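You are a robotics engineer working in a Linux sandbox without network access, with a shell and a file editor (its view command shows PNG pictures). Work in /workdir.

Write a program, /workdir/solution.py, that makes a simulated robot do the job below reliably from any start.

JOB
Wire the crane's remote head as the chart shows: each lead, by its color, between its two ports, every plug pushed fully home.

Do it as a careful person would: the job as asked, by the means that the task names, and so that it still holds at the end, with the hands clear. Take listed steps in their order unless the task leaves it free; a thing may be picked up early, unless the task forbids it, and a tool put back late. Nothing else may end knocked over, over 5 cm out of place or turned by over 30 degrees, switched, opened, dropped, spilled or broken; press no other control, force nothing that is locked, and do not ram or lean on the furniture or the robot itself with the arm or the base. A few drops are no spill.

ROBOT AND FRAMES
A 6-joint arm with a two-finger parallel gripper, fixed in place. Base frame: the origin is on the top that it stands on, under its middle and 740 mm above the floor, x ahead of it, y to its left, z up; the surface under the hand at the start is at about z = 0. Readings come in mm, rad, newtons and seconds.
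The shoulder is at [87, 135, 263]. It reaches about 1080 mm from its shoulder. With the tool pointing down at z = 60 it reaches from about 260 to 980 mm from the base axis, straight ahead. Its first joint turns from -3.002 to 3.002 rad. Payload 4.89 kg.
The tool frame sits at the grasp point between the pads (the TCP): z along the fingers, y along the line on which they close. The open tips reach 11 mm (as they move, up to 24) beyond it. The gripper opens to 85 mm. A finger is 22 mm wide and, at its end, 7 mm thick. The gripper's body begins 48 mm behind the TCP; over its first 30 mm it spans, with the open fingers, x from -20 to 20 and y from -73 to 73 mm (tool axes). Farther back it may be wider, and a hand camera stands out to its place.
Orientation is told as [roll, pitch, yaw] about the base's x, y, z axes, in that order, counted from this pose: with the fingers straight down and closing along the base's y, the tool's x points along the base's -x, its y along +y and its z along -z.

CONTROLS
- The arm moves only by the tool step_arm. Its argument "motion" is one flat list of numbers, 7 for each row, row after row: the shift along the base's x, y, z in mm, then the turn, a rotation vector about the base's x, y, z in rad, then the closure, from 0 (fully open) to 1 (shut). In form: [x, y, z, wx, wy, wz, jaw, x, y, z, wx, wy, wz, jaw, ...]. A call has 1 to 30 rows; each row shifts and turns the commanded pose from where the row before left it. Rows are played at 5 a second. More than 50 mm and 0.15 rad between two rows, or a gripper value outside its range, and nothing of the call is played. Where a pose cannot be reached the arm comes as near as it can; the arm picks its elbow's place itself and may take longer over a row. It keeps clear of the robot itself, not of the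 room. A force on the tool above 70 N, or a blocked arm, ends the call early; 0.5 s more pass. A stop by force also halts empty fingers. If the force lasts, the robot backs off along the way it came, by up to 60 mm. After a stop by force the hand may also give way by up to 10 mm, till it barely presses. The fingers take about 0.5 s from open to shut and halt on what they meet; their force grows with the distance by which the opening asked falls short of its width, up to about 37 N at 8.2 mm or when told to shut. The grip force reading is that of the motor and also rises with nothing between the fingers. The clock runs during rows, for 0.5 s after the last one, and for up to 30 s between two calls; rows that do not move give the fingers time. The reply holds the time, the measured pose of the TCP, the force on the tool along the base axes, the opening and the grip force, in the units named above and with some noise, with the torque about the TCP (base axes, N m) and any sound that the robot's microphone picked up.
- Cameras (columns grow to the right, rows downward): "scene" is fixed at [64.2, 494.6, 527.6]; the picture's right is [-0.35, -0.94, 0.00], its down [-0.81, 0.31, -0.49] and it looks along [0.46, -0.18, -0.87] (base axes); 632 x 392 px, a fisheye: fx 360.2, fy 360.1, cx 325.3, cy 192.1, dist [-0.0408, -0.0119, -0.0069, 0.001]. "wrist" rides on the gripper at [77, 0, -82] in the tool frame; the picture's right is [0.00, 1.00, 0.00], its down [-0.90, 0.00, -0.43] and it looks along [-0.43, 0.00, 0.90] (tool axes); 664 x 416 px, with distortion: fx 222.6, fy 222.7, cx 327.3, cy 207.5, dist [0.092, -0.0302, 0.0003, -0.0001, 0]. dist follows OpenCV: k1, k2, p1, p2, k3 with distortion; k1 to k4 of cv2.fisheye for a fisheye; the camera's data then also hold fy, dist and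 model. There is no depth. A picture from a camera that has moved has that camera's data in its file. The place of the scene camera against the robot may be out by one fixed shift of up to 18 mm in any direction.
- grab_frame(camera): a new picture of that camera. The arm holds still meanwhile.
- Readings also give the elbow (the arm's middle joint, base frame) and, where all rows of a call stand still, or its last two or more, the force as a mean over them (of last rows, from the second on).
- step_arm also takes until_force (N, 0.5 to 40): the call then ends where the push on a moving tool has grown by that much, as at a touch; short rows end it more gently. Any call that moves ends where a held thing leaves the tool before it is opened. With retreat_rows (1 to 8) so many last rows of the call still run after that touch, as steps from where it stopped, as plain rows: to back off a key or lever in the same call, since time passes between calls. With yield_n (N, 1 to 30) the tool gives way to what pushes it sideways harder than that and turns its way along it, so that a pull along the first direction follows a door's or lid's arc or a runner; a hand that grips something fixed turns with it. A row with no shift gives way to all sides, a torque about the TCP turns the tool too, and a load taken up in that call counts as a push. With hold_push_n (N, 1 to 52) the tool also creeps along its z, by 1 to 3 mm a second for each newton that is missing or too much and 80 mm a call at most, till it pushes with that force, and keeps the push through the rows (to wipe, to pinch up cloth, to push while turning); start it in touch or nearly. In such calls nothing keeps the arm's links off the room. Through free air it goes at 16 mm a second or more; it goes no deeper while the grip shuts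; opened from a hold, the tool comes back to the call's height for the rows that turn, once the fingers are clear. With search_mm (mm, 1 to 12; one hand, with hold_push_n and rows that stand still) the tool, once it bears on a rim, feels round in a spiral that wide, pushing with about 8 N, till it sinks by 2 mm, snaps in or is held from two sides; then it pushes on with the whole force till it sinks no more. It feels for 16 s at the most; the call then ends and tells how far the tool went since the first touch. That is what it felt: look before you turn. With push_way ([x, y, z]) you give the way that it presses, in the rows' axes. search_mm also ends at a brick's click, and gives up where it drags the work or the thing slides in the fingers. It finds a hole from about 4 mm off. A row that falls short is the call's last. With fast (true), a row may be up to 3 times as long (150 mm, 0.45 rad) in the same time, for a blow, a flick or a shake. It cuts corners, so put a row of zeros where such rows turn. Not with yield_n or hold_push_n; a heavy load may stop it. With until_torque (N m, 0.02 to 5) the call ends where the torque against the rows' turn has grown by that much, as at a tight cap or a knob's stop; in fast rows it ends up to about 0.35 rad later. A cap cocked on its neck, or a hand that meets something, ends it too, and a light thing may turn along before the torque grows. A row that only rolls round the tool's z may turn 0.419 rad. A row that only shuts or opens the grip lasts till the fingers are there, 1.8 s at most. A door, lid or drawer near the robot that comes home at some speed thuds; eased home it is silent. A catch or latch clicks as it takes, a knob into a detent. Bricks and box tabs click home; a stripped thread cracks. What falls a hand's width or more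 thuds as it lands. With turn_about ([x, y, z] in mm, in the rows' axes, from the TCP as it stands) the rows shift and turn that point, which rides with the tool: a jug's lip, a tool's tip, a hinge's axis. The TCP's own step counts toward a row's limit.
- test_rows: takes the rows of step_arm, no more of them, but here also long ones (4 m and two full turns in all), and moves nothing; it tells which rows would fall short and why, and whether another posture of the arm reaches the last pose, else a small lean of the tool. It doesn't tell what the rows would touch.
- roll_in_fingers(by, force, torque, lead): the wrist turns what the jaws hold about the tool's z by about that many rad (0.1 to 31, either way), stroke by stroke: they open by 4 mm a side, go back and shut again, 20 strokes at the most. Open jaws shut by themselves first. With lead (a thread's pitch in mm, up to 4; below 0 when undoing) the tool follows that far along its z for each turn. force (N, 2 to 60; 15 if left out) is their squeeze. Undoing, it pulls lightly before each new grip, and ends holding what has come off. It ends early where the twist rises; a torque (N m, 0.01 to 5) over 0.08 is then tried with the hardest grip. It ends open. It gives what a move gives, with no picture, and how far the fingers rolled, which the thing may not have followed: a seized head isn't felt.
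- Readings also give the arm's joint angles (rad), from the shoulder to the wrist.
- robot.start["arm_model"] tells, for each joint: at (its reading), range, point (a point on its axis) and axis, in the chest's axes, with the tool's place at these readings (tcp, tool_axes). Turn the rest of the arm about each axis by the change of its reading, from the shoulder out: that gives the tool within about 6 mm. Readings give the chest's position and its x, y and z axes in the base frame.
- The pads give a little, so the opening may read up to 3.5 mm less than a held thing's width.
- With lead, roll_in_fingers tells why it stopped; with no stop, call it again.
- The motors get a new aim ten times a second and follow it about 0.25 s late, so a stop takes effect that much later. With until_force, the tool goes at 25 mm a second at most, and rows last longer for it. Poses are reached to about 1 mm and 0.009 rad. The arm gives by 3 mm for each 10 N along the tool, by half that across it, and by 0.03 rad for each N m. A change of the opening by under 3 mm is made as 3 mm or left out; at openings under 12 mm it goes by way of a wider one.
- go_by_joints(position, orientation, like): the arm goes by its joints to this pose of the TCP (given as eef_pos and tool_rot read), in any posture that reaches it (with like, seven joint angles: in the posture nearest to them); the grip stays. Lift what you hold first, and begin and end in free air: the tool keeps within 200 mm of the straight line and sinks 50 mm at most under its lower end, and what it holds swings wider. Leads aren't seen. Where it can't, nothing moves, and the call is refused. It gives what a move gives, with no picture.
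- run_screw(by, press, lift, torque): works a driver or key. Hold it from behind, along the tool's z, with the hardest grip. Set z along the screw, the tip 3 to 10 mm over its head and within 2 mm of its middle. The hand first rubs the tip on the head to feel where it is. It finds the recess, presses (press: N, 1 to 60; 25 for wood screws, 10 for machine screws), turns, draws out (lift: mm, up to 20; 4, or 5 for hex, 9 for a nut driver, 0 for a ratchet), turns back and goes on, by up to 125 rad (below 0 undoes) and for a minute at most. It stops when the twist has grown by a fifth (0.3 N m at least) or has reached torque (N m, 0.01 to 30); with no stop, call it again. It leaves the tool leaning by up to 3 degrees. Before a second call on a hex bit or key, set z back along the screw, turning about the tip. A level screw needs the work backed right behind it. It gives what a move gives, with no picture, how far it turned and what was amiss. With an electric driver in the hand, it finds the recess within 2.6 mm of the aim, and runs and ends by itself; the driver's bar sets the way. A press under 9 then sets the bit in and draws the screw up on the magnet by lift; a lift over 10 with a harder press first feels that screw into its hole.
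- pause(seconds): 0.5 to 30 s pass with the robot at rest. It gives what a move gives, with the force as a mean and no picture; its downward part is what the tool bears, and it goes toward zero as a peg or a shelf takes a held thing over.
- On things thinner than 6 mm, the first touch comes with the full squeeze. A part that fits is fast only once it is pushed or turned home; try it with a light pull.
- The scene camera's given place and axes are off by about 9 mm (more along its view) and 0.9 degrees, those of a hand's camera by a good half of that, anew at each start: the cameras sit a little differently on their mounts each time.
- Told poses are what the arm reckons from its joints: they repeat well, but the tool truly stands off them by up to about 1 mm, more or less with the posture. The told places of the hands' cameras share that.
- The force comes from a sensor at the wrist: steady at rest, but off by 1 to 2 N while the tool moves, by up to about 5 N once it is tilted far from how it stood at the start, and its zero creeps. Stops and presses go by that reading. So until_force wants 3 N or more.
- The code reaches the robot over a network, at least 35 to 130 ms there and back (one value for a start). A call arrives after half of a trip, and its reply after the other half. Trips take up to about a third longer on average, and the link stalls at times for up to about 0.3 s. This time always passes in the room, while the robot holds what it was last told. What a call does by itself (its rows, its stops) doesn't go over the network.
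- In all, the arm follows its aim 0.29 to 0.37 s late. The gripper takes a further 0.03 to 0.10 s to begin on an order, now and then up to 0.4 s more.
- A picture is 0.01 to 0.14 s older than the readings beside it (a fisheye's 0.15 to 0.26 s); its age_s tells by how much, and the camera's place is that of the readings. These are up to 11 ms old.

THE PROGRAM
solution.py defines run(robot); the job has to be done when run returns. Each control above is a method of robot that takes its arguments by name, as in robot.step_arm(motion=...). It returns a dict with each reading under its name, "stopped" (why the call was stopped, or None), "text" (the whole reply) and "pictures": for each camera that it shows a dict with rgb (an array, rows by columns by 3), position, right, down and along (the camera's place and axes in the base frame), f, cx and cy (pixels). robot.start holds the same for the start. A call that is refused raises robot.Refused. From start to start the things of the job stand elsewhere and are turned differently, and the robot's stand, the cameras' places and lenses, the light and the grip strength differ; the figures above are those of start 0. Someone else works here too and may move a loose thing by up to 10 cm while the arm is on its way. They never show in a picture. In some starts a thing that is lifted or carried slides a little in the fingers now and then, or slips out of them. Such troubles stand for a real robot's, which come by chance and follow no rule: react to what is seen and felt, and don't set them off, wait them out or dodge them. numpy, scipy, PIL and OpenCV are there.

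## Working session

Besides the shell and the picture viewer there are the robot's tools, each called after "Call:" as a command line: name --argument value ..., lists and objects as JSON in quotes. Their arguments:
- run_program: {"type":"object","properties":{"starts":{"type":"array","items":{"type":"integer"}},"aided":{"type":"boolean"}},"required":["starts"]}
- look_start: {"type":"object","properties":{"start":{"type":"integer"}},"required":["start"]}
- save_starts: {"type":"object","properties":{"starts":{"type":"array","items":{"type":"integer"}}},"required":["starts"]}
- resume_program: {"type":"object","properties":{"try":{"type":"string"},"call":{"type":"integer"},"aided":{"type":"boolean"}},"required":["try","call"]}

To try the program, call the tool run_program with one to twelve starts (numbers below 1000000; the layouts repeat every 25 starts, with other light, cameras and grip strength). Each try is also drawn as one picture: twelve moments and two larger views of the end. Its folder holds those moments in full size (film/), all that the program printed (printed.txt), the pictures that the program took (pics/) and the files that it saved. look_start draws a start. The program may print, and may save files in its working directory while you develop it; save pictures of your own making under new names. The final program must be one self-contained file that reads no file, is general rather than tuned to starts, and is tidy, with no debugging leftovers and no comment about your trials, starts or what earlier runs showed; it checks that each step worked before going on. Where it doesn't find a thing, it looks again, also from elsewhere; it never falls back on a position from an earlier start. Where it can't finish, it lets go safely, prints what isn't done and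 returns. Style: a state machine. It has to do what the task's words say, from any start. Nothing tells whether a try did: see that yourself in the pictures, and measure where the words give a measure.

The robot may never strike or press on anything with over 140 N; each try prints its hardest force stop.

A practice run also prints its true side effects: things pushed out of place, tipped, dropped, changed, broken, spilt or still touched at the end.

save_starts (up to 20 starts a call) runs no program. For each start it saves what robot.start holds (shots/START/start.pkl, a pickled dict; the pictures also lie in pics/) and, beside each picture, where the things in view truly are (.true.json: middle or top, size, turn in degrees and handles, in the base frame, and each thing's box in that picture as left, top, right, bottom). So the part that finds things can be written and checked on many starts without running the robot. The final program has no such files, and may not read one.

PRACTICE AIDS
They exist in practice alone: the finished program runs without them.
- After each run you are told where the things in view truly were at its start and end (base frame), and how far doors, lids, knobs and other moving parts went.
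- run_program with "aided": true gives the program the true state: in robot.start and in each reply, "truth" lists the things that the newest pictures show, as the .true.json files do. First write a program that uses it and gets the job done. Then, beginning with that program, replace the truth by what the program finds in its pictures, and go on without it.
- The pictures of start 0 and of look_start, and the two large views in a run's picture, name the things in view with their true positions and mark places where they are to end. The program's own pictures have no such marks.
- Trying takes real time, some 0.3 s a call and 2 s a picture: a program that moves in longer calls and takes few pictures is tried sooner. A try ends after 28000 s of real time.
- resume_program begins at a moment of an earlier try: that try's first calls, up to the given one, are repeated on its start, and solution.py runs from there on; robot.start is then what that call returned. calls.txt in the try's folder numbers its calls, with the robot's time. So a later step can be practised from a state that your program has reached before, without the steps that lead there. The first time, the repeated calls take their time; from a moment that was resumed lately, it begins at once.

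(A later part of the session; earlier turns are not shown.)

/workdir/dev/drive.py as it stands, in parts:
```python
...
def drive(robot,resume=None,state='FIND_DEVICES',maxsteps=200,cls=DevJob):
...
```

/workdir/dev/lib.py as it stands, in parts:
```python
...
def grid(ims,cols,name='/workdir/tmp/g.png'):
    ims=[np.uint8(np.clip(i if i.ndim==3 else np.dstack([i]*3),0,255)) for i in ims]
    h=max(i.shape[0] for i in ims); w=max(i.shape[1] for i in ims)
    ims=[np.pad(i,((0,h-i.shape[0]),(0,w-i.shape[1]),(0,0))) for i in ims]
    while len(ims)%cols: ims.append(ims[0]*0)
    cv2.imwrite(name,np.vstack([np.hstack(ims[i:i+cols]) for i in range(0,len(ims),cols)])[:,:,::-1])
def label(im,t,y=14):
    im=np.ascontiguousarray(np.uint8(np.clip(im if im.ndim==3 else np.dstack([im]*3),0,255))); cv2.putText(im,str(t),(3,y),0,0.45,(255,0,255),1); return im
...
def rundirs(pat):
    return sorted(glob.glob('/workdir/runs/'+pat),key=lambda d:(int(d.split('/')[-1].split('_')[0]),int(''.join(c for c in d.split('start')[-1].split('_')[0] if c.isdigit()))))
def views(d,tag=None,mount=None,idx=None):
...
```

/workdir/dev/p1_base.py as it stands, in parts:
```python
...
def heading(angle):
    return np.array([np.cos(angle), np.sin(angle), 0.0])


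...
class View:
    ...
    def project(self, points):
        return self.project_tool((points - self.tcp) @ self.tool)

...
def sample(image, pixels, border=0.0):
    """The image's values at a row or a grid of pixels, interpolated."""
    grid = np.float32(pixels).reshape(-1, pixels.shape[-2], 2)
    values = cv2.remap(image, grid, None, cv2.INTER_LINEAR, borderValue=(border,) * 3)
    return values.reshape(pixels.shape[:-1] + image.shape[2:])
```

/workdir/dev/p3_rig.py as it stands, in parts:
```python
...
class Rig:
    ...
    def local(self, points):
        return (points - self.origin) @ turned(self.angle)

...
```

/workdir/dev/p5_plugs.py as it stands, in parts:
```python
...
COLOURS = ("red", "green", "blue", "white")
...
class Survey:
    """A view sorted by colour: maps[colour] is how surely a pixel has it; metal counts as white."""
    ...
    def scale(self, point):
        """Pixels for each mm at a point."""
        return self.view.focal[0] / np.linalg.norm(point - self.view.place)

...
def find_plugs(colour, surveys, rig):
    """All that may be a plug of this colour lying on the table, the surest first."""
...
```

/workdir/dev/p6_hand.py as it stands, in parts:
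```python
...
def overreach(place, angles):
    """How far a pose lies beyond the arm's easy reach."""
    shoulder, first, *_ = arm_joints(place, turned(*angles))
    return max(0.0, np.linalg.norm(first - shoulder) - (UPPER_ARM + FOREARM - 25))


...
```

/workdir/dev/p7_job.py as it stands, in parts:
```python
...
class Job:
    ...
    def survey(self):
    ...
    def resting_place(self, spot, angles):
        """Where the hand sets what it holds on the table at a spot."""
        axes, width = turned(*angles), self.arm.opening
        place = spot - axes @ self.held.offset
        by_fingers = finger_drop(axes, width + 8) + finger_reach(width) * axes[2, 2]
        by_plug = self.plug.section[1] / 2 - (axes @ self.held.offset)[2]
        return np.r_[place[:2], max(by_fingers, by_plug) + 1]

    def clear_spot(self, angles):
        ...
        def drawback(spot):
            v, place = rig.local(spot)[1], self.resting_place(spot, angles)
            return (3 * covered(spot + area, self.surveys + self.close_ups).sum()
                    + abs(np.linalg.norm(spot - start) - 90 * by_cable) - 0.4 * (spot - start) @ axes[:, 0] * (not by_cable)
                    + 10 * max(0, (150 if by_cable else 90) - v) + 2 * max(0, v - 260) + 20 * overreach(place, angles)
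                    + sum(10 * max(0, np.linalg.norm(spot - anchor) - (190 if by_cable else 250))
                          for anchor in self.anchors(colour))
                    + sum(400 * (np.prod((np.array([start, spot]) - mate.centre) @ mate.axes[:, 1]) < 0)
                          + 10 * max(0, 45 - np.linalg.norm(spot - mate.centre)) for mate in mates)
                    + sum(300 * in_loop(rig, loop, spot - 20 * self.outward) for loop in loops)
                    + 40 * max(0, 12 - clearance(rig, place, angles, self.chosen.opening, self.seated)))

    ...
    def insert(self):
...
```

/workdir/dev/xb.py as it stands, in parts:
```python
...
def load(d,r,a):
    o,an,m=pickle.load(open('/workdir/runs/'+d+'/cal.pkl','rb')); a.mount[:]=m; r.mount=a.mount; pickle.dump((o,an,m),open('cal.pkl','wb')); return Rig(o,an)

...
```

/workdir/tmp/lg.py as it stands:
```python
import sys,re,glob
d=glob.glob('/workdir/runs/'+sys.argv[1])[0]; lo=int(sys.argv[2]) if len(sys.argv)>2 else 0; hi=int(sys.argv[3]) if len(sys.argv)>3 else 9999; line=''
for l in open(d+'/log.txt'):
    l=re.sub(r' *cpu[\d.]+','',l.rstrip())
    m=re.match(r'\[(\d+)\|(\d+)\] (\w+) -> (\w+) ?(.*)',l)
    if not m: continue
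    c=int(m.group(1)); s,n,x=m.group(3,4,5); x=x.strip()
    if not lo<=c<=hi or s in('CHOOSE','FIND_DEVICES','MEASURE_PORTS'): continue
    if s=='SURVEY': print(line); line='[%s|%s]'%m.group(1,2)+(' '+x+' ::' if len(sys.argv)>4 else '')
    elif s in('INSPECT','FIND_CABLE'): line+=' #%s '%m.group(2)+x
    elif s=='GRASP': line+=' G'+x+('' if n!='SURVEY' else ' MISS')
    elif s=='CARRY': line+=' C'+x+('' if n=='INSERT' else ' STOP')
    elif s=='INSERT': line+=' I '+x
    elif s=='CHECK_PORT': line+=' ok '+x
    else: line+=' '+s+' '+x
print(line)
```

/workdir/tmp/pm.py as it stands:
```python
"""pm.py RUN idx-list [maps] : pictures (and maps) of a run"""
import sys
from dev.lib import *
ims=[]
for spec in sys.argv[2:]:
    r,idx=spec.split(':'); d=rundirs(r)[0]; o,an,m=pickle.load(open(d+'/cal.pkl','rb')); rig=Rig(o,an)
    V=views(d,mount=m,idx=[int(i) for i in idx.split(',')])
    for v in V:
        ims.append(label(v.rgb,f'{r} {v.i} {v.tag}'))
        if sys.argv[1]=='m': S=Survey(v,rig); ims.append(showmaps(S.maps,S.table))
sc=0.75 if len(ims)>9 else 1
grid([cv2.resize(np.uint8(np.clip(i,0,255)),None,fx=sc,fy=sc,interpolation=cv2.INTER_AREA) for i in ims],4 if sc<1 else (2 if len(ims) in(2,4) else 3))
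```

Call:
run_program --starts '[7,10,13,14,16]' --aided true

```text
start 7: the program ran to its end; ended at 520 s after 362 calls; force stops 0; side effects: none; picture: runs/029_start7/film.png
truly, at the start (base frame, mm): red lead middle [328.0, -823.0, 4.0]; red plug middle [376.0, -717.0, 7.0], turned -15.0 degrees; red plug middle [328.0, -710.0, 7.0], turned -13.0 degrees; green lead middle [370.0, -813.0, 4.0]; green plug middle [472.0, -736.0, 7.0], turned -39.0 degrees; green plug middle [436.0, -695.0, 7.0], turned -37.0 degrees; blue lead middle [461.0, -383.0, 3.0]; blue plug middle [403.0, -501.0, 7.0], turned 142.0 degrees; blue plug middle [362.0, -469.0, 7.0], turned 142.0 degrees; white lead middle [296.0, -454.0, 3.0]; white plug middle [351.0, -555.0, 7.0], turned -165.0 degrees; white plug middle [301.0, -569.0, 7.0], turned -165.0 degrees
truly, at the end (base frame, mm): red lead middle [346.0, -783.0, 21.0]; red plug middle [241.0, -750.0, 40.0], turned 90.0 degrees; red plug middle [241.0, -855.0, 40.0], turned 90.0 degrees; green lead middle [348.0, -650.0, 21.0]; green plug middle [239.0, -535.0, 40.0], turned 90.0 degrees; green plug middle [240.0, -690.0, 40.0], turned 90.0 degrees; blue lead middle [362.0, -552.0, 21.0]; blue plug middle [239.0, -630.0, 40.0], turned 90.0 degrees; blue plug middle [239.0, -475.0, 40.0], turned 90.0 degrees; white lead middle [349.0, -357.0, 22.0]; white plug middle [242.0, -415.0, 40.0], turned 90.0 degrees; white plug middle [242.0, -300.0, 40.0], turned 90.0 degrees
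All eight plugs are home.
R R W W G G B B | {'out of reach': 3} | calls 362 pics 99 t 519.7

start 10: the program ran to its end; ended at 643 s after 406 calls; force stops 0; side effects: none; picture: runs/029_start10/film.png
truly, at the start (base frame, mm): red lead middle [293.0, -830.0, 3.0]; red plug middle [363.0, -744.0, 7.0], turned -33.0 degrees; red plug middle [320.0, -716.0, 7.0], turned -33.0 degrees; green lead middle [350.0, -709.0, 7.0]; green plug middle [334.0, -639.0, 7.0], turned -28.0 degrees; green plug middle [288.0, -614.0, 7.0], turned -28.0 degrees; blue lead middle [449.0, -298.0, 3.0]; blue plug middle [450.0, -429.0, 7.0], turned 169.0 degrees; blue plug middle [399.0, -419.0, 7.0], turned 169.0 degrees; white lead middle [389.0, -459.0, 3.0]; white plug middle [359.0, -570.0, 6.0], turned 152.0 degrees; white plug middle [313.0, -546.0, 6.0], turned 152.0 degrees; wiring chart middle [-16.0, -544.0, 183.0], turned 88.0 degrees
truly, at the end (base frame, mm): red lead middle [348.0, -807.0, 22.0]; red plug middle [242.0, -750.0, 39.0], turned 90.0 degrees; red plug middle [241.0, -855.0, 40.0], turned 90.0 degrees; green lead middle [350.0, -583.0, 25.0]; green plug middle [240.0, -535.0, 39.0], turned 89.0 degrees; green plug middle [240.0, -690.0, 40.0], turned 90.0 degrees; blue lead middle [350.0, -516.0, 23.0]; blue plug middle [240.0, -630.0, 40.0], turned 90.0 degrees; blue plug middle [240.0, -475.0, 40.0], turned 91.0 degrees; white lead middle [345.0, -378.0, 21.0]; white plug middle [242.0, -415.0, 40.0], turned 90.0 degrees; white plug middle [242.0, -300.0, 39.0], turned 90.0 degrees; wiring chart middle [-16.0, -544.0, 183.0], turned 88.0 degrees
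All eight plugs are home.
R r:bad R W srch G srch rock B^ W srch rock G B | {'out of reach': 1} | calls 406 pics 106 t 643.4

start 13: the program ran to its end; ended at 1333 s after 895 calls; force stops 0; side effects: none; picture: runs/029_start13/film.png
truly, at the start (base frame, mm): red lead middle [330.0, -723.0, 3.0]; red plug middle [362.0, -613.0, 7.0], turned -3.0 degrees; red plug middle [310.0, -610.0, 7.0], turned -3.0 degrees; green lead middle [520.0, -769.0, 3.0]; green plug middle [493.0, -640.0, 7.0], turned 23.0 degrees; green plug middle [445.0, -661.0, 7.0], turned 23.0 degrees; blue lead middle [393.0, -356.0, 4.0]; blue plug middle [362.0, -477.0, 7.0], turned 150.0 degrees; blue plug middle [323.0, -471.0, 7.0], turned 160.0 degrees; white lead middle [434.0, -450.0, 5.0]; white plug middle [468.0, -565.0, 7.0], turned -175.0 degrees; white plug middle [416.0, -557.0, 7.0], turned -173.0 degrees
truly, at the end (base frame, mm): red lead middle [350.0, -803.0, 22.0]; red plug middle [241.0, -750.0, 40.0], turned 90.0 degrees; red plug middle [241.0, -855.0, 40.0], turned 90.0 degrees; green lead middle [362.0, -614.0, 21.0]; green plug middle [240.0, -535.0, 40.0], turned 90.0 degrees; green plug middle [240.0, -690.0, 40.0], turned 90.0 degrees; blue lead middle [337.0, -363.0, 23.0]; blue plug middle [381.0, -242.0, 8.0], turned 10.0 degrees; blue plug middle [240.0, -474.0, 40.0], turned 94.0 degrees; white lead middle [299.0, -310.0, 19.0]; white plug middle [242.0, -300.0, 40.0], turned 90.0 degrees; white plug middle [244.0, -410.0, 40.0], turned -74.0 degrees; wiring chart middle [-19.0, -570.0, 183.0], turned 90.0 degrees
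Not done: blue plug in controller TILT
R R W G G B^ w:bad w:bad srch W b:tip b:tip b:? b:notug b:? b:notug b:? b:notug b:? b:notug b:? b:notug b:? b:notug b:? b:notug b:? b:notug b:? b:notug b:? b:notug b:? b:notug b:? b:notug b:? b:notug b:POPPED w:? W | {'pop': 1, 'out of reach': 9} | calls 895 pics 339 t 1332.9

start 14: the program ran to its end; ended at 552 s after 369 calls; force stops 0; side effects: none; picture: runs/029_start14/film.png
truly, at the start (base frame, mm): red lead middle [393.0, -731.0, 3.0]; red plug middle [358.0, -622.0, 7.0], turned 31.0 degrees; red plug middle [313.0, -648.0, 7.0], turned 30.0 degrees; green lead middle [394.0, -804.0, 5.0]; green plug middle [481.0, -706.0, 7.0], turned -29.0 degrees; green plug middle [437.0, -679.0, 7.0], turned -32.0 degrees; blue lead middle [426.0, -487.0, 3.0]; blue plug middle [453.0, -616.0, 7.0], turned -180.0 degrees; blue plug middle [401.0, -616.0, 7.0], turned -180.0 degrees; white lead middle [347.0, -322.0, 3.0]; white plug middle [327.0, -435.0, 7.0], turned 157.0 degrees; white plug middle [279.0, -415.0, 7.0], turned 157.0 degrees; wiring chart middle [-19.0, -570.0, 183.0], turned 90.0 degrees
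truly, at the end (base frame, mm): red lead middle [350.0, -802.0, 22.0]; red plug middle [241.0, -750.0, 40.0], turned 90.0 degrees; red plug middle [241.0, -855.0, 40.0], turned 90.0 degrees; green lead middle [362.0, -614.0, 21.0]; green plug middle [240.0, -535.0, 40.0], turned 90.0 degrees; green plug middle [239.0, -690.0, 40.0], turned 90.0 degrees; blue lead middle [362.0, -552.0, 20.0]; blue plug middle [239.0, -630.0, 40.0], turned 90.0 degrees; blue plug middle [240.0, -475.0, 40.0], turned 90.0 degrees; white lead middle [349.0, -357.0, 22.0]; white plug middle [242.0, -415.0, 40.0], turned 90.0 degrees; white plug middle [242.0, -300.0, 40.0], turned 89.0 degrees; wiring chart middle [-19.0, -570.0, 183.0], turned 90.0 degrees
All eight plugs are home.
R R srch W W B B G G | {'out of reach': 1} | calls 369 pics 99 t 551.7

start 16: the program ran to its end; ended at 499 s after 370 calls; force stops 0; side effects: none; picture: runs/029_start16/film.png
truly, at the start (base frame, mm): red lead middle [279.0, -851.0, 3.0]; red plug middle [296.0, -737.0, 7.0], turned 4.0 degrees; red plug middle [244.0, -741.0, 7.0], turned 4.0 degrees; green lead middle [293.0, -686.0, 3.0]; green plug middle [291.0, -590.0, 7.0], turned -24.0 degrees; green plug middle [244.0, -569.0, 7.0], turned -24.0 degrees; blue lead middle [420.0, -366.0, 3.0]; blue plug middle [409.0, -497.0, 7.0], turned 164.0 degrees; blue plug middle [359.0, -483.0, 7.0], turned 164.0 degrees; white lead middle [282.0, -394.0, 3.0]; white plug middle [308.0, -506.0, 7.0], turned 180.0 degrees; white plug middle [256.0, -506.0, 7.0], turned 180.0 degrees
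truly, at the end (base frame, mm): red lead middle [298.0, -803.0, 22.0]; red plug middle [189.0, -750.0, 40.0], turned 90.0 degrees; red plug middle [190.0, -855.0, 40.0], turned 90.0 degrees; green lead middle [301.0, -584.0, 20.0]; green plug middle [188.0, -535.0, 40.0], turned 90.0 degrees; green plug middle [188.0, -690.0, 40.0], turned 90.0 degrees; blue lead middle [310.0, -552.0, 21.0]; blue plug middle [188.0, -630.0, 40.0], turned 90.0 degrees; blue plug middle [188.0, -475.0, 40.0], turned 90.0 degrees; white lead middle [297.0, -357.0, 21.0]; white plug middle [190.0, -415.0, 40.0], turned 90.0 degrees; white plug middle [190.0, -300.0, 40.0], turned 90.0 degrees
All eight plugs are home.
R R W W G G B B | {'out of reach': 1} | calls 370 pics 99 t 499.1
```

```bash
cd /workdir && python tmp/lg.py 029_start13 0 560 v | cut -c1-420; python tmp/lg.py 029_start10 | cut -c1-330;  python tmp/lg.py 029_start14 0 140| cut -c1-330; grep -h "out of reach" runs/029_start{7,14}/moves.txt | cut -c1-260; grep -n pop runs/029_start13/moves.txt | cut -c1-250
```

```text
[33|16] R(-74,80) R(-71,132) W(-137,185) W(-130,238) G(-22,218) G(-41,266) B(-226,96) B(-220,136) :: #19 R(-74,80,7) h-93 m0.88 >165 {FL-18 b2 op28 sw93 f0 c11} Gw12.7 C(1.3,0.0,0.2) p2 I 0.7:10S ok 
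[72|25] R(-53,135) W(-137,185) W(-130,238) G(-22,218) G(-41,266) B(-226,96) B(-220,136) :: #28 R(-53,135,7) h-72 m0.90 >60 {FL-33 b0 op28 sw72 f0 c82} Gw12.7 C(1.0,-0.3,-0.1) p0 I 0.3:16 ok 
[110|34] W(-137,185) W(-130,238) G(-22,218) G(-41,266) B(-226,96) B(-219,136) :: #37 W(-137,185,7) h97 m0.92 >-390 {L0 b4 op36 sw-97 f0 c41} Gw21.1 C(0.3,-0.3,-0.3) p0 I -0.6:12(4,-8) ok 
[148|43] W(-211,222) G(-22,218) G(-40,266) B(-279,90) B(-326,109) :: #46 G(-23,218,8) h-66 m0.89 >0 {FL-18 b2 op30 sw66 f0 c113} Gw15.2 C(0.3,-0.3,-0.2) p0 I 0.2:14 ok 
[188|52] W(-212,222) G(-46,264) B(-279,90) B(-331,110) :: #55 G(-48,264,8) h-91 m0.84 >-155 {FL-33 b0 op30 sw91 f0 c97} Gw15.2 C(1.4,-0.2,0.5) p0 I 0.5:10S ok 
[226|61] W(-212,222) B(-279,90) B(-331,110) :: #64 B(-278,90,8) h76 m0.82 ERR(-2,1,0) dy-1 tp0 >-215 HIGH {L0 b4 op30 sw-76 f98 c21} Gw15.2 C(1.2,0.1,0.3) p0 I 0.1:11 ok 
[268|70] W(-233,212) :: #73 W(-233,212,9) h-76 m0.89 p1 ERR(9,0,-1) dy-179 tp0 >-275 {FL-33 b0 op36 sw76 f0 c101} Gw23.9 PUT_DOWN to(-290,193)
[292|77] W(-291,193) :: #80 W(-291,193,7) h-76 m0.88 ERR(8,1,-4) dy-180 tp0 >-275 {FL-33 r-7 b0 op36 sw76 f0 c100} Gw24.5 PUT_DOWN to(-339,157)
[316|84] W(-339,159) :: #87 W(-338,159,10) h-75 m0.91 p-0 ERR(9,0,-0) dy-180 tp0 >-275 {FL-33 r7 b0 op36 sw75 f0 c47} Gw21.7 C(9.7,-0.7,-1.8) p0 y177 I 9.9:-0 9.5:3 9.3:12 srch3.8 -1.0:16(-5,0)S ok 
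[355|93]  :: #97 B(-254,269,10) h-145 m0.76 p-8 ERR(6,-7,0) dy91 tp-7 >-60 {L0 b4 op30 sw-215 f5 c97} Gw13.9 PUT_DOWN to(-425,213) TIP
[384|101] B(-454,227) :: #104 B(-451,228,8) h-111 m0.81 ERR(8,-7,-1) dy90 tp-5 >-60 {FL-33 b0 op30 sw111 f0 c45} Gw13.9 PUT_DOWN to(-558,81) TIP
[411|108]  :: #117 B(-458,232,8) h71 m0.51 ERR(7,-75,-2) dy-83 tp-9 >-60 #120 Bc(-60,116,40) h-180 >aside {none of 0}
[441|123]  :: #132 B(-458,233,8) h-108 m0.51 ERR(7,-74,-2) dy98 tp-9 >-60 #135 Bc(-60,116,40) h-180 >aside {none of 0}
[471|138]  :: #147 B(-459,233,8) h70 m0.52 ERR(6,-73,-2) dy-84 tp-9 >-60 #150 Bc(-60,116,40) h-180 >aside {none of 0}
[501|153]  :: #162 B(-458,234,8) h-109 m0.51 ERR(8,-74,-2) dy97 tp-9 >-60 #165 Bc(-60,116,40) h-180 >aside {none of 0}
[531|168]  :: #177 B(-458,233,8) h-108 m0.52 ERR(7,-74,-2) dy98 tp-9 >-60 #180 Bc(-60,116,40) h-180 >aside {none of 0}

[33|16] #19 R(31,87,7) h-124 m0.79 >165 {FL-18 b2 op28 sw124 f0 c9} Gw13.2 C(0.7,0.3,-0.3) p0 I 2.1:11 ok 
[72|25] #28 R(58,130,7) h-125 m0.89 >60 {FL-18 b2 op28 sw125 f0 c41} Gw5.7 PUT_DOWN to(-18,155)
[97|32] #35 R(11,130,7) h-85 m0.72 p-4 ERR(-1,0,-1) dy1 tp-1 >60 {FL0 b1 hi op22 sw85 f218 c63} Gw12.7 C(0.9,0.5,-0.4) p4 I 2.3:13S ok 
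[134|41] #44 W(-148,84,7) h61 m0.90 >-390 {L0 b4 op36 sw-61 f0 c18} Gw21.3 C(-0.7,-0.0,-0.5) p2 I -0.8:14 ok 
[172|50] #53 G(-69,54,8) h-116 m0.85 p-5 ERR(-2,1,1) dy1 tp0 >0 {FL0 r-7 b1 hi op30 sw116 f45 c3} Gw15.7 C(1.1,0.5,-1.0) p5 I 14.6:-0 12.8:2 12.1:8 11.6:13 srch6.5 1.3:13S ok 
[213|59] #62 B(-288,169,7) h80 m0.80 >-215 HIGH {FL-33 r13 b0 op30 sw-80 f63 c83} Gw15.7 C(0.4,0.5,-1.2) p-1 I 15.2:0 12.6:1 11.2:5 11.1:10 srch5.3 5.2:7 5.3:14 5.1:20 r4.2 r2.5 r-2.1S r-2.1 ok 
[261|68] #71 W(-151,129,7) h78 m0.90 >-275 {L0 b4 op36 sw-78 f0 c26} Gw21.3 C(-0.1,0.6,0.6) p0 I 0.4:14 ok 
[300|77] #80 G(-96,123,7) h-120 m0.88 >-155 {FL-33 b0 op30 sw120 f0 c24} Gw15.1 C(0.6,-0.1,-1.3) p-4 I 14.3:1 14.2:6 14.1:12 srch7.5 7.5:7 7.4:15 7.1:19 6.5:26 r5.0 r3.5 r-0.5S r-0.5 ok 
[344|86] #89 B(-166,281,7) h112 m0.83 >-60 {L0 b4 op30 sw-112 f0 c109} Gw15.1 C(0.9,0.6,0.2) p0 I 1.2:9S ok 
[382|95] CHECK_ALL  FINISH 

[33|16] #19 R(-37,85,7) h-60 m0.85 >165 {L0 b4 op28 sw60 f0 c20} Gw13.2 C(0.6,-0.3,0.4) p0 I -0.2:12S ok 
[73|25] #28 R(-42,136,7) h-66 m0.85 >60 {FL-33 b0 op28 sw66 f0 c88} Gw12.9 C(1.8,0.4,0.4) p0 I 0.9:12S ok 
[110|34] #37 W(-280,50,7) h67 m0.91 >-390 {L20 r-7 b2 op36 sw-67 f0 c5} Gw21.6 C(0.4,0.2,-1.7) p0 I 11.1:-0 9.2:4 9.0:9 srch4.2 -1.3:15
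14 MEASURE_PORTS t 23.2 7 {} [425.9, -733.3, 201.5] [0.007, -0.702, 3.102] F [-0.1, -1.8, 0.8] w 85.1 0.1 q7 2.196  ['out of reach, approached as far as the arm can: row 5 (row 5: joint 3 at its end (1 is at the shoulder); short by 34.0 mm and 0.087 rad)']
28 MEASURE_PORTS t 43.0 14 {} [348.0, -638.9, 119.4] [-0.004, -0.099, 1.883] F [-0.5, 0.6, 0.5] w 85.1 0.1 q7 3.061  ['out of reach, approached as far as the arm can: row 12 (row 12: joint 6 at its end (1 is at the shoulder); short by 8.0 mm and 0.105 rad)']
92 CARRY t 132.1 6 {} [365.6, -784.6, 54.7] [0.122, 0.314, -1.073] F [-0.7, -0.1, -0.2] w 13.4 27.1 q7 -0.279  ['out of reach, approached as far as the arm can: row 3 (row 3: joint 3 at its end (1 is at the shoulder); short by 13.0 mm and 0.0 rad)']
28 MEASURE_PORTS t 45.5 14 {} [345.7, -637.0, 120.0] [-0.002, -0.096, 1.883] F [0.4, 0.2, 0.1] w 85.2 0.0 q7 3.06  ['out of reach, approached as far as the arm can: row 12 (row 12: joint 6 at its end (1 is at the shoulder); short by 8.0 mm and 0.105 rad)']
248:248 CARRY t 371.6 14 {'until_force': 6.0} [545.1, -604.0, 399.2] [0.0, -0.002, 3.138] F [0.0, 1.1, 0.2] w 15.2 34.6 q7 2.077  ['heard: pop']
```

```bash
cd /workdir && python tmp/pm.py p 029_start13:45,63,72,71,86,95,103,110,338; sed -n '240,256p' runs/029_start13/moves.txt | cut -c1-200;  python tmp/lg.py 029_start13 800 999 v | cut -c1-420
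```

```text
240 GRASP t 338.7 2 {} [321.2, -407.5, 86.1] [0.002, 0.004, -1.806] F [-0.6, 0.4, 0.1] w 30.4 0.0 q7 0.524  []
241 GRASP t 340.9 4 {'until_force': 6} [321.3, -407.7, 50.6] [0.002, 0.005, -1.806] F [-0.3, 0.4, 0.9] w 30.4 0.1 q7 0.524  []
242 PIC 67 GRASP
243 GRASP t 342.1 2 {} [321.6, -408.1, 39.2] [0.0, 0.0, -1.798] F [-0.2, 0.7, 0.7] w 30.4 0.2 q7 0.517  []
244 GRASP t 344.0 6 {'until_force': 6} [321.4, -408.1, 26.0] [0.0, 0.0, -1.798] F [-0.2, 0.9, 0.8] w 30.4 0.0 q7 0.517  []
245 GRASP t 345.2 2 {} [321.4, -408.1, 26.0] [0.0, 0.0, -1.798] F [-0.3, 0.8, 0.8] w 15.2 34.5 q7 0.517  ['mean force: [-0.25, 0.93, 0.69]']
246 CARRY t 347.1 6 {} [321.3, -407.6, 86.5] [0.0, 0.0, -1.798] F [-0.4, 0.5, -0.3] w 15.2 34.7 q7 0.517  []
247 CARRY t 360.7 18 {'until_force': 6.0} [390.7, -408.7, 399.6] [0.0, -0.002, -1.798] F [0.2, 1.3, -1.1] w 14.9 34.5 q7 0.649  []
248 CARRY t 371.6 14 {'until_force': 6.0} [545.1, -604.0, 399.2] [0.0, -0.002, 3.138] F [0.0, 1.1, 0.2] w 15.2 34.6 q7 2.077  ['heard: pop']
249 CARRY t 379.1 10 {'until_force': 6.0} [432.9, -539.5, 293.2] [0.0, -0.002, 3.138] F [0.0, 0.5, 0.9] w 14.9 35.1 q7 1.974  []
250 CARRY t 389.8 14 {'until_force': 6.0} [320.9, -474.4, 86.1] [0.0, -0.002, 3.138] F [-0.2, 0.7, 1.0] w 14.9 35.1 q7 1.827  []
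251 CARRY t 392.4 4 {'until_force': 6.0} [278.8, -474.9, 72.7] [0.0, -0.002, 3.138] F [0.2, 0.9, 0.7] w 14.9 35.0 q7 1.747  []
252 PIC 68 CARRY
253 INSERT t 393.7 3 {} [268.7, -474.4, 58.7] [0.0, -0.002, 3.138] F [0.3, 0.9, 0.8] w 14.9 35.2 q7 1.728  []
254 INSERT t 394.8 2 {} [267.6, -474.7, 58.9] [0.0, -0.002, 3.138] F [0.1, 0.8, 0.5] w 14.9 34.4 q7 1.726  []
255 INSERT t 396.0 3 {} [264.5, -475.9, 58.6] [0.0, -0.002, 3.138] F [0.4, 1.2, 0.6] w 14.9 34.5 q7 1.719  ['mean force: [0.37, 1.04, 0.58]']
256 INSERT t 397.3 3 {} [262.8, -475.4, 58.8] [0.0, -0.002, 3.138] F [0.8, 1.1, 1.3] w 14.9 35.0 q7 1.716  ['mean force: [0.69, 0.85, 0.99]']

[801|303]  :: CHECK_ALL seated?-275 False m0.72(-6,2,0) true(-4,-7,1) seated?-390 False m0.01(9,-8,0) true(111,-7,1) seated?-390 False m0.01(-11,-9,0) true(111,-7,1)
[825|315] W(-196,384) :: #318 W(-196,384,11) h132 m0.77 ERR(128,-195,4) dy-32 tp0 >-390 #322 W(-419,315,7) h164 m0.93 >-390 {FL-18 b2 op36 sw196 f0 c98} Gw20.8 C(0.4,-0.2,-0.2) p0 I -0.4:14 ok 
[871|328]  :: CHECK_ALL seated?-275 False m0.74(-6,3,0) true(-4,-7,1) FINISH 
```

View /workdir/tmp/g.png

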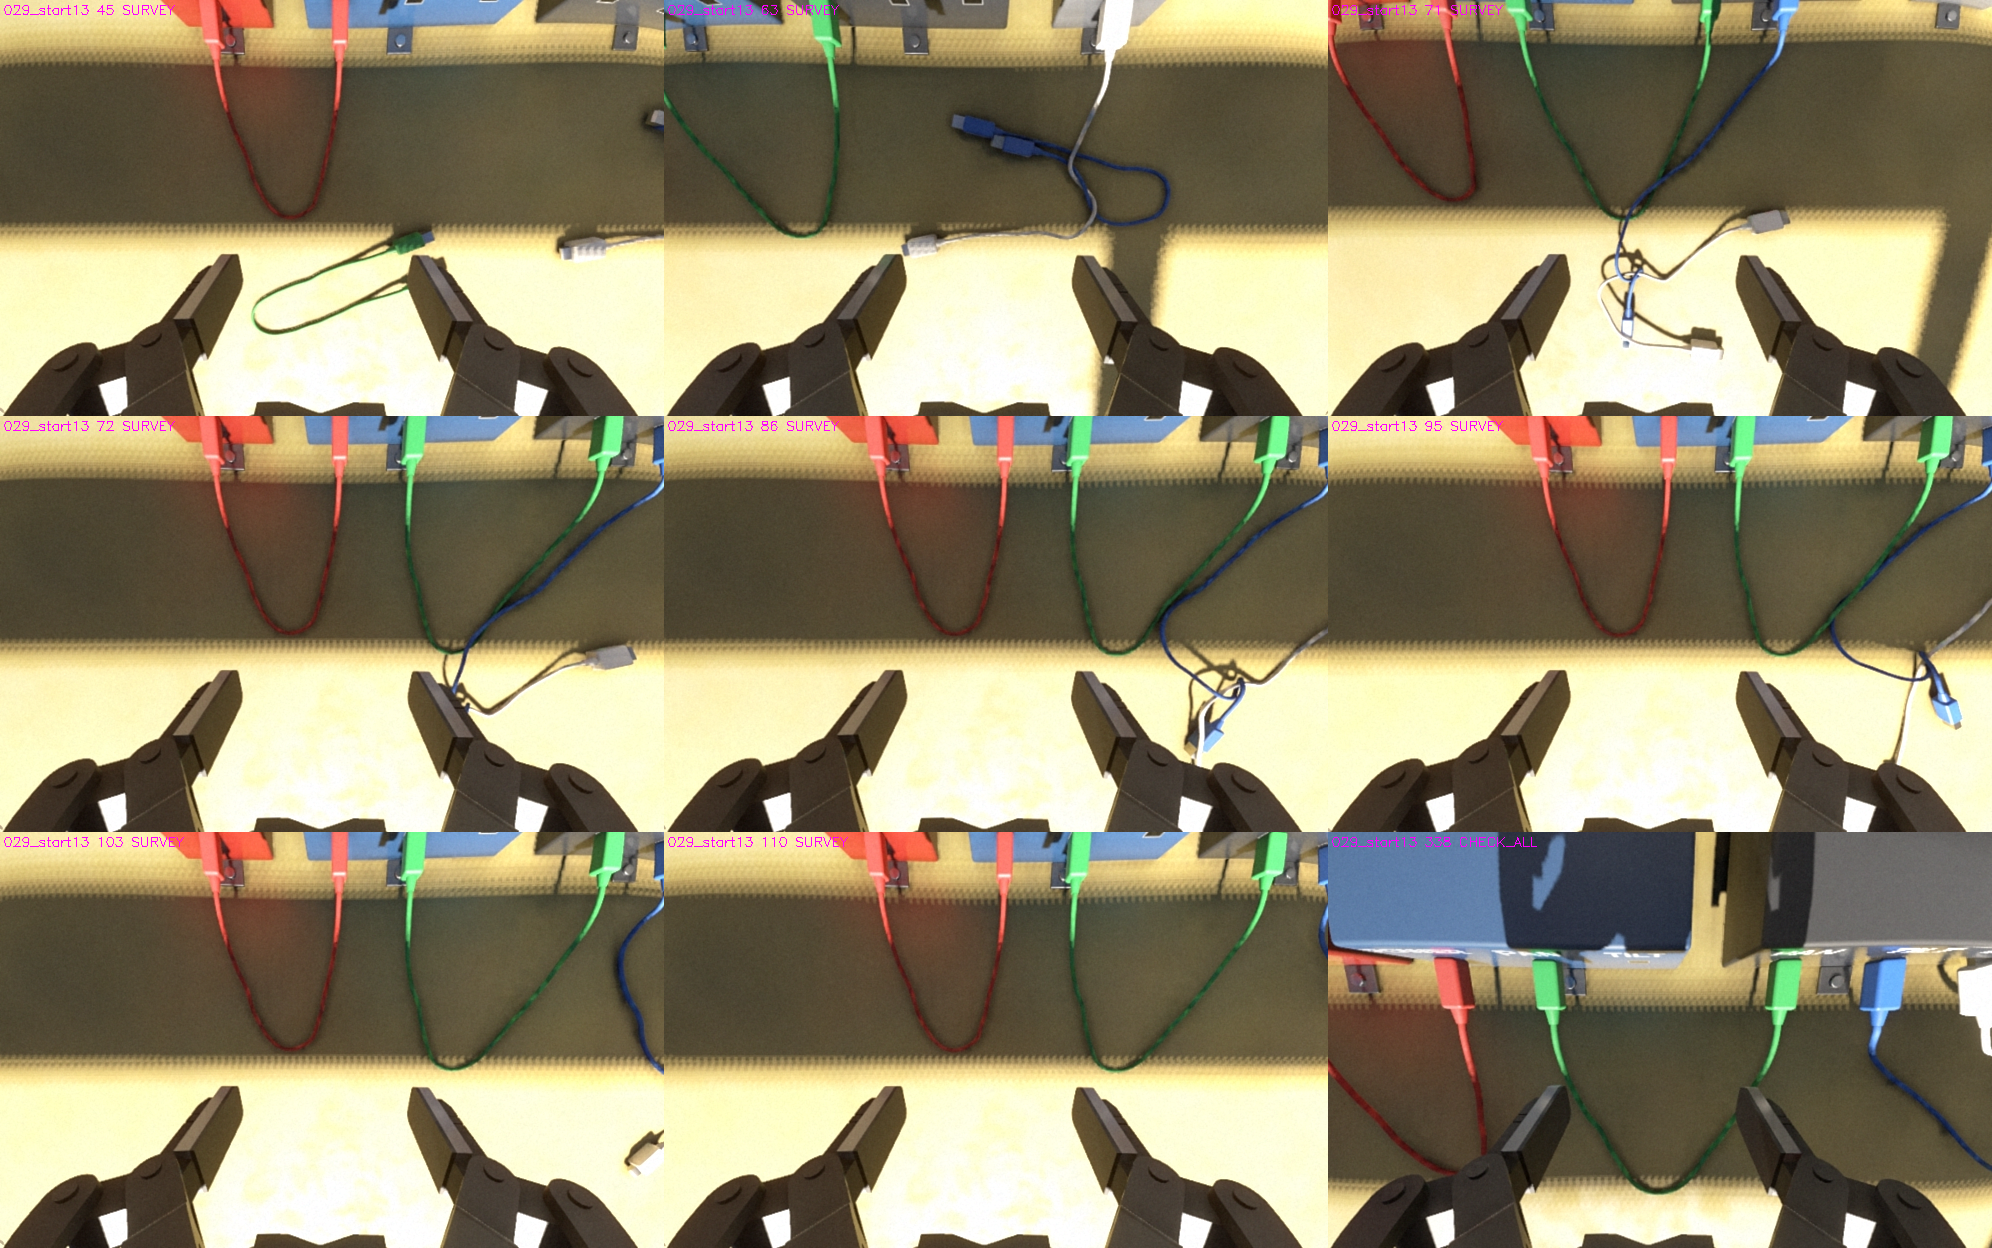

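```bash
cd /workdir && python - <<'EOF'
s=open('dev/p7_job.py').read()
s=s.replace('''            v, place = rig.local(spot)[1], self.resting_place(spot, angles)
''','''            (u, v, _), place = rig.local(spot), self.resting_place(spot, angles)
''').replace('''+ 2 * max(0, v - 260) + 20 * overreach(place, angles)
''','''+ 2 * max(0, v - 260) + 5 * max(0, abs(u + 110) - 330)
                    + 20 * overreach(place, angles)
''')
open('dev/p7_job.py','w').write(s)
EOF
cat > solution.py <<'EOF'
import sys; sys.path.insert(0,"/workdir")
from dev.drive import *
import dev.lib as L
L.ORDER=('blue',)
def run(robot):
    drive(robot,resume=('027_start2',158),state='SURVEY',maxsteps=42)
EOF
```

```text
(no output)
```

Call:
resume_program --try "027_start2" --call 158 --aided true

```text
start 2: the program ran to its end; ended at 509 s after 119 calls; force stops 0; side effects: none; picture: runs/030_start2/film.png
truly, at the start (base frame, mm): red lead middle [760.0, 303.0, 4.0]; red plug middle [663.0, 363.0, 7.0], turned 72.0 degrees; red plug middle [645.0, 313.0, 7.0], turned 71.0 degrees; green lead middle [649.0, 358.0, 3.0]; green plug middle [538.0, 429.0, 7.0], turned 69.0 degrees; green plug middle [520.0, 380.0, 7.0], turned 69.0 degrees; blue lead middle [312.0, 393.0, 4.0]; blue plug middle [427.0, 451.0, 7.0], turned -77.0 degrees; blue plug middle [445.0, 402.0, 7.0], turned -73.0 degrees; white lead middle [270.0, 358.0, 4.0]; white plug middle [382.0, 320.0, 7.0], turned -117.0 degrees; white plug middle [352.0, 281.0, 7.0], turned -120.0 degrees; wiring chart middle [520.0, -18.0, 183.0], turned -180.0 degrees
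truly, at the end (base frame, mm): red lead middle [874.0, 435.0, 6.0]; red plug middle [811.0, 293.0, 9.0], turned -42.0 degrees; red plug middle [765.0, 550.0, 7.0], turned -123.0 degrees; green lead middle [736.0, 489.0, 6.0]; green plug middle [622.0, 465.0, 9.0], turned -104.0 degrees; green plug middle [598.0, 490.0, 7.0], turned -80.0 degrees; blue lead middle [505.0, 361.0, 18.0]; blue plug middle [580.0, 240.0, 40.0], turned -180.0 degrees; blue plug middle [425.0, 240.0, 40.0], turned 179.0 degrees; white lead middle [284.0, 472.0, 4.0]; white plug middle [249.0, 296.0, 8.0], turned 170.0 degrees; white plug middle [224.0, 641.0, 7.0], turned 27.0 degrees; wiring chart middle [520.0, -18.0, 183.0], turned -180.0 degrees
Not done: red plug in battery OUT, red plug in controller POWER, green plug in controller PAN, green plug in head PAN, white plug in head VIDEO, white plug in monitor VIDEO
B b:tip srch rock B | {} | calls 277 pics 30 t 509.0
```

```bash
cd /workdir && python tmp/lg.py 030* 0 999 v | cut -c1-330
```

```text
[158|0] B(-212,70) B(-309,290) :: #3 B(-212,70,7) h-14 m0.85 >-60 {L0 b4 op30 sw14 f0 c26} Gw15.1 C(1.2,-0.6,0.2) p-1 I 0.7:11S ok 
[196|9] B(-306,291) :: #12 B(-307,289,9) h-52 m0.83 p6 ERR(7,8,-0) dy-91 tp4 >-215 {FL-33 b0 op30 sw52 f0 c208} Gw14.0 PUT_DOWN to(-234,188) TIP
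[222|16] B(-240,155) :: #19 B(-241,156,7) h-63 m0.86 >-215 {FL-33 r-7 b0 op30 sw63 f0 c90} Gw15.7 C(1.7,-0.6,-0.6) p0 y-2 I 14.7:0 12.9:1 11.8:7 11.6:13 srch7.3 7.3:6 7.3:16 7.2:22 r6.4 r2.7S r1.1 ok 
[265|25]  :: CHECK_ALL  FINISH 
```

```bash
cd /workdir && cat >> dev/p5_plugs.py <<'EOF'


def trace_cable(plug, survey):
    """Follows the cable from a plug's sleeve; gives points 1 mm apart and the heading at each."""
    own = survey.maps[plug.colour] * survey.table
    may_cover = np.maximum(own, 0.4 * (survey.table - survey.bare))
    kinks, bends = (part.reshape(-1, 1) for part in np.meshgrid(np.linspace(-0.4, 0.4, 11), np.linspace(-0.06, 0.06, 9)))
    points, ways = [plug.centre * [1, 1, 0] + 4 * UP - 27 * heading(plug.yaw)], [plug.yaw + np.pi]
    while len(points) < 220:
        arcs = ways[-1] + kinks + bends * np.arange(22)
        lines = points[-1] + np.stack([np.cos(arcs), np.sin(arcs), 0 * arcs], -1).cumsum(1)
        scores = sample(may_cover, survey.view.project(lines)).mean(1) - 0.15 * abs(kinks[:, 0]) - abs(bends[:, 0])
        best = scores.argmax()
        if scores[best] < 0.15:
            break
        points += list(lines[best, :5])
        ways += list(arcs[best, :5])
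    return np.array(points), np.array(ways)


def crossings(plug, survey):
    """For each place where the plug's cable crosses another lead, from the plug on: whether it passes under."""
    points, ways = trace_cable(plug, survey)
    across = np.stack([-np.sin(ways), np.cos(ways), 0 * ways], -1)
    pixels = survey.view.project(points[:, None] + across[:, None] * np.arange(-7, 8)[:, None])
    own, found = sample(survey.maps[plug.colour], pixels)[:, 6:9].max(1), []
    for colour in set(COLOURS) - {plug.colour}:
        other = sample(survey.maps[colour] * survey.table, pixels)
        count, runs = cv2.connectedComponents(np.uint8(other.max(1, keepdims=True) > 0.4))
        for run in (runs[:, 0] == number for number in range(1, count)):
            if min(other[run, :3].max(), other[run, -3:].max()) > 0.4:
                found.append((run.argmax(), (own - other[:, 7])[run].min()))
    return sorted(found)
EOF
cat > tmp/tr.py <<'EOF'
import sys; sys.path.insert(0,'/workdir')
from dev.lib import *
ims=[]
for spec in sys.argv[1:]:
    r,cols=spec.split(':'); d=rundirs(r)[0]; o,an,m=pickle.load(open(d+'/cal.pkl','rb')); rig=Rig(o,an)
    S=[Survey(v,rig) for v in views(d,mount=m,idx=[16,17,18])]
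    C=[c for c in COLOURS if c[0] in cols]; P={c:sorted(find_plugs(c,S,rig)[:2],key=lambda p:rig.local(p.centre)[1]) for c in C}
    allp=[p for c in C for p in P[c]]; mid=np.mean([p.centre-70*heading(p.yaw) for p in allp],0)
    s=max(S,key=lambda s:s.scale(mid)); c0=s.view.project(mid); k=2.2; off=np.clip(c0-[140,85],0,None).astype(int)
    im=cv2.resize(s.view.rgb[off[1]:off[1]+170,off[0]:off[0]+280],None,fx=k,fy=k,interpolation=cv2.INTER_CUBIC); im=np.uint8(np.clip(255*(im/255.)**.7,0,255)); txt=r[4:]
    for p in allp:
        s1=max(S,key=lambda s:s.scale(p.centre-70*heading(p.yaw)))
        pts,w=trace_cable(p,s1); X=crossings(p,s1); txt+=' %s%d[%s]'%(p.colour[0],len(pts),' '.join('%d:%.1f'%x for x in X))
        for q in (s.view.project(pts[::10])-off+.5)*k: cv2.circle(im,tuple(np.int32(q)),1,(255,0,255) if p is P[p.colour][0] else (0,0,0),-1)
    print(txt); ims.append(label(im,r))
grid(ims,3)
EOF
python tmp/tr.py 029_start13:wb 022_start5:wb 022_start8:wb 023_start15:wb 029_start7:rg 029_start14:rg 029_start10:rg 029_start10:wb 022_start1:wb 022_start4:wb 022_start3:wb 023_start11:rg
```

```text
start13 b221[102:1.0] b221[29:-1.0] w221[] w221[]
start5 b221[71:-0.9] b221[] w221[138:0.9] w221[62:-1.0 193:1.0]
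start8 b221[102:-1.0] b221[125:1.0] w221[] w221[108:-1.0]
start15 b176[] b186[0:1.0] w221[94:-1.0 182:-1.0] w221[96:-1.0]
start7 r221[187:-1.0] r221[121:-1.0] g221[72:-1.0] g221[]
start14 r221[97:-1.0] r221[69:-1.0] g221[64:1.0] g221[]
start10 r221[] r221[] g221[83:1.0] g221[41:1.0]
start10 b221[] b96[] w221[122:-1.0] w221[176:-1.0]
start1 b181[] b171[0:-1.0] w221[178:0.8] w1[]
start4 b221[24:1.0] b221[] w221[157:-1.0] w221[171:-1.0]
start3 b221[] b221[] w221[] w221[]
start11 r221[] r221[] g221[] g221[146:-1.0]
```

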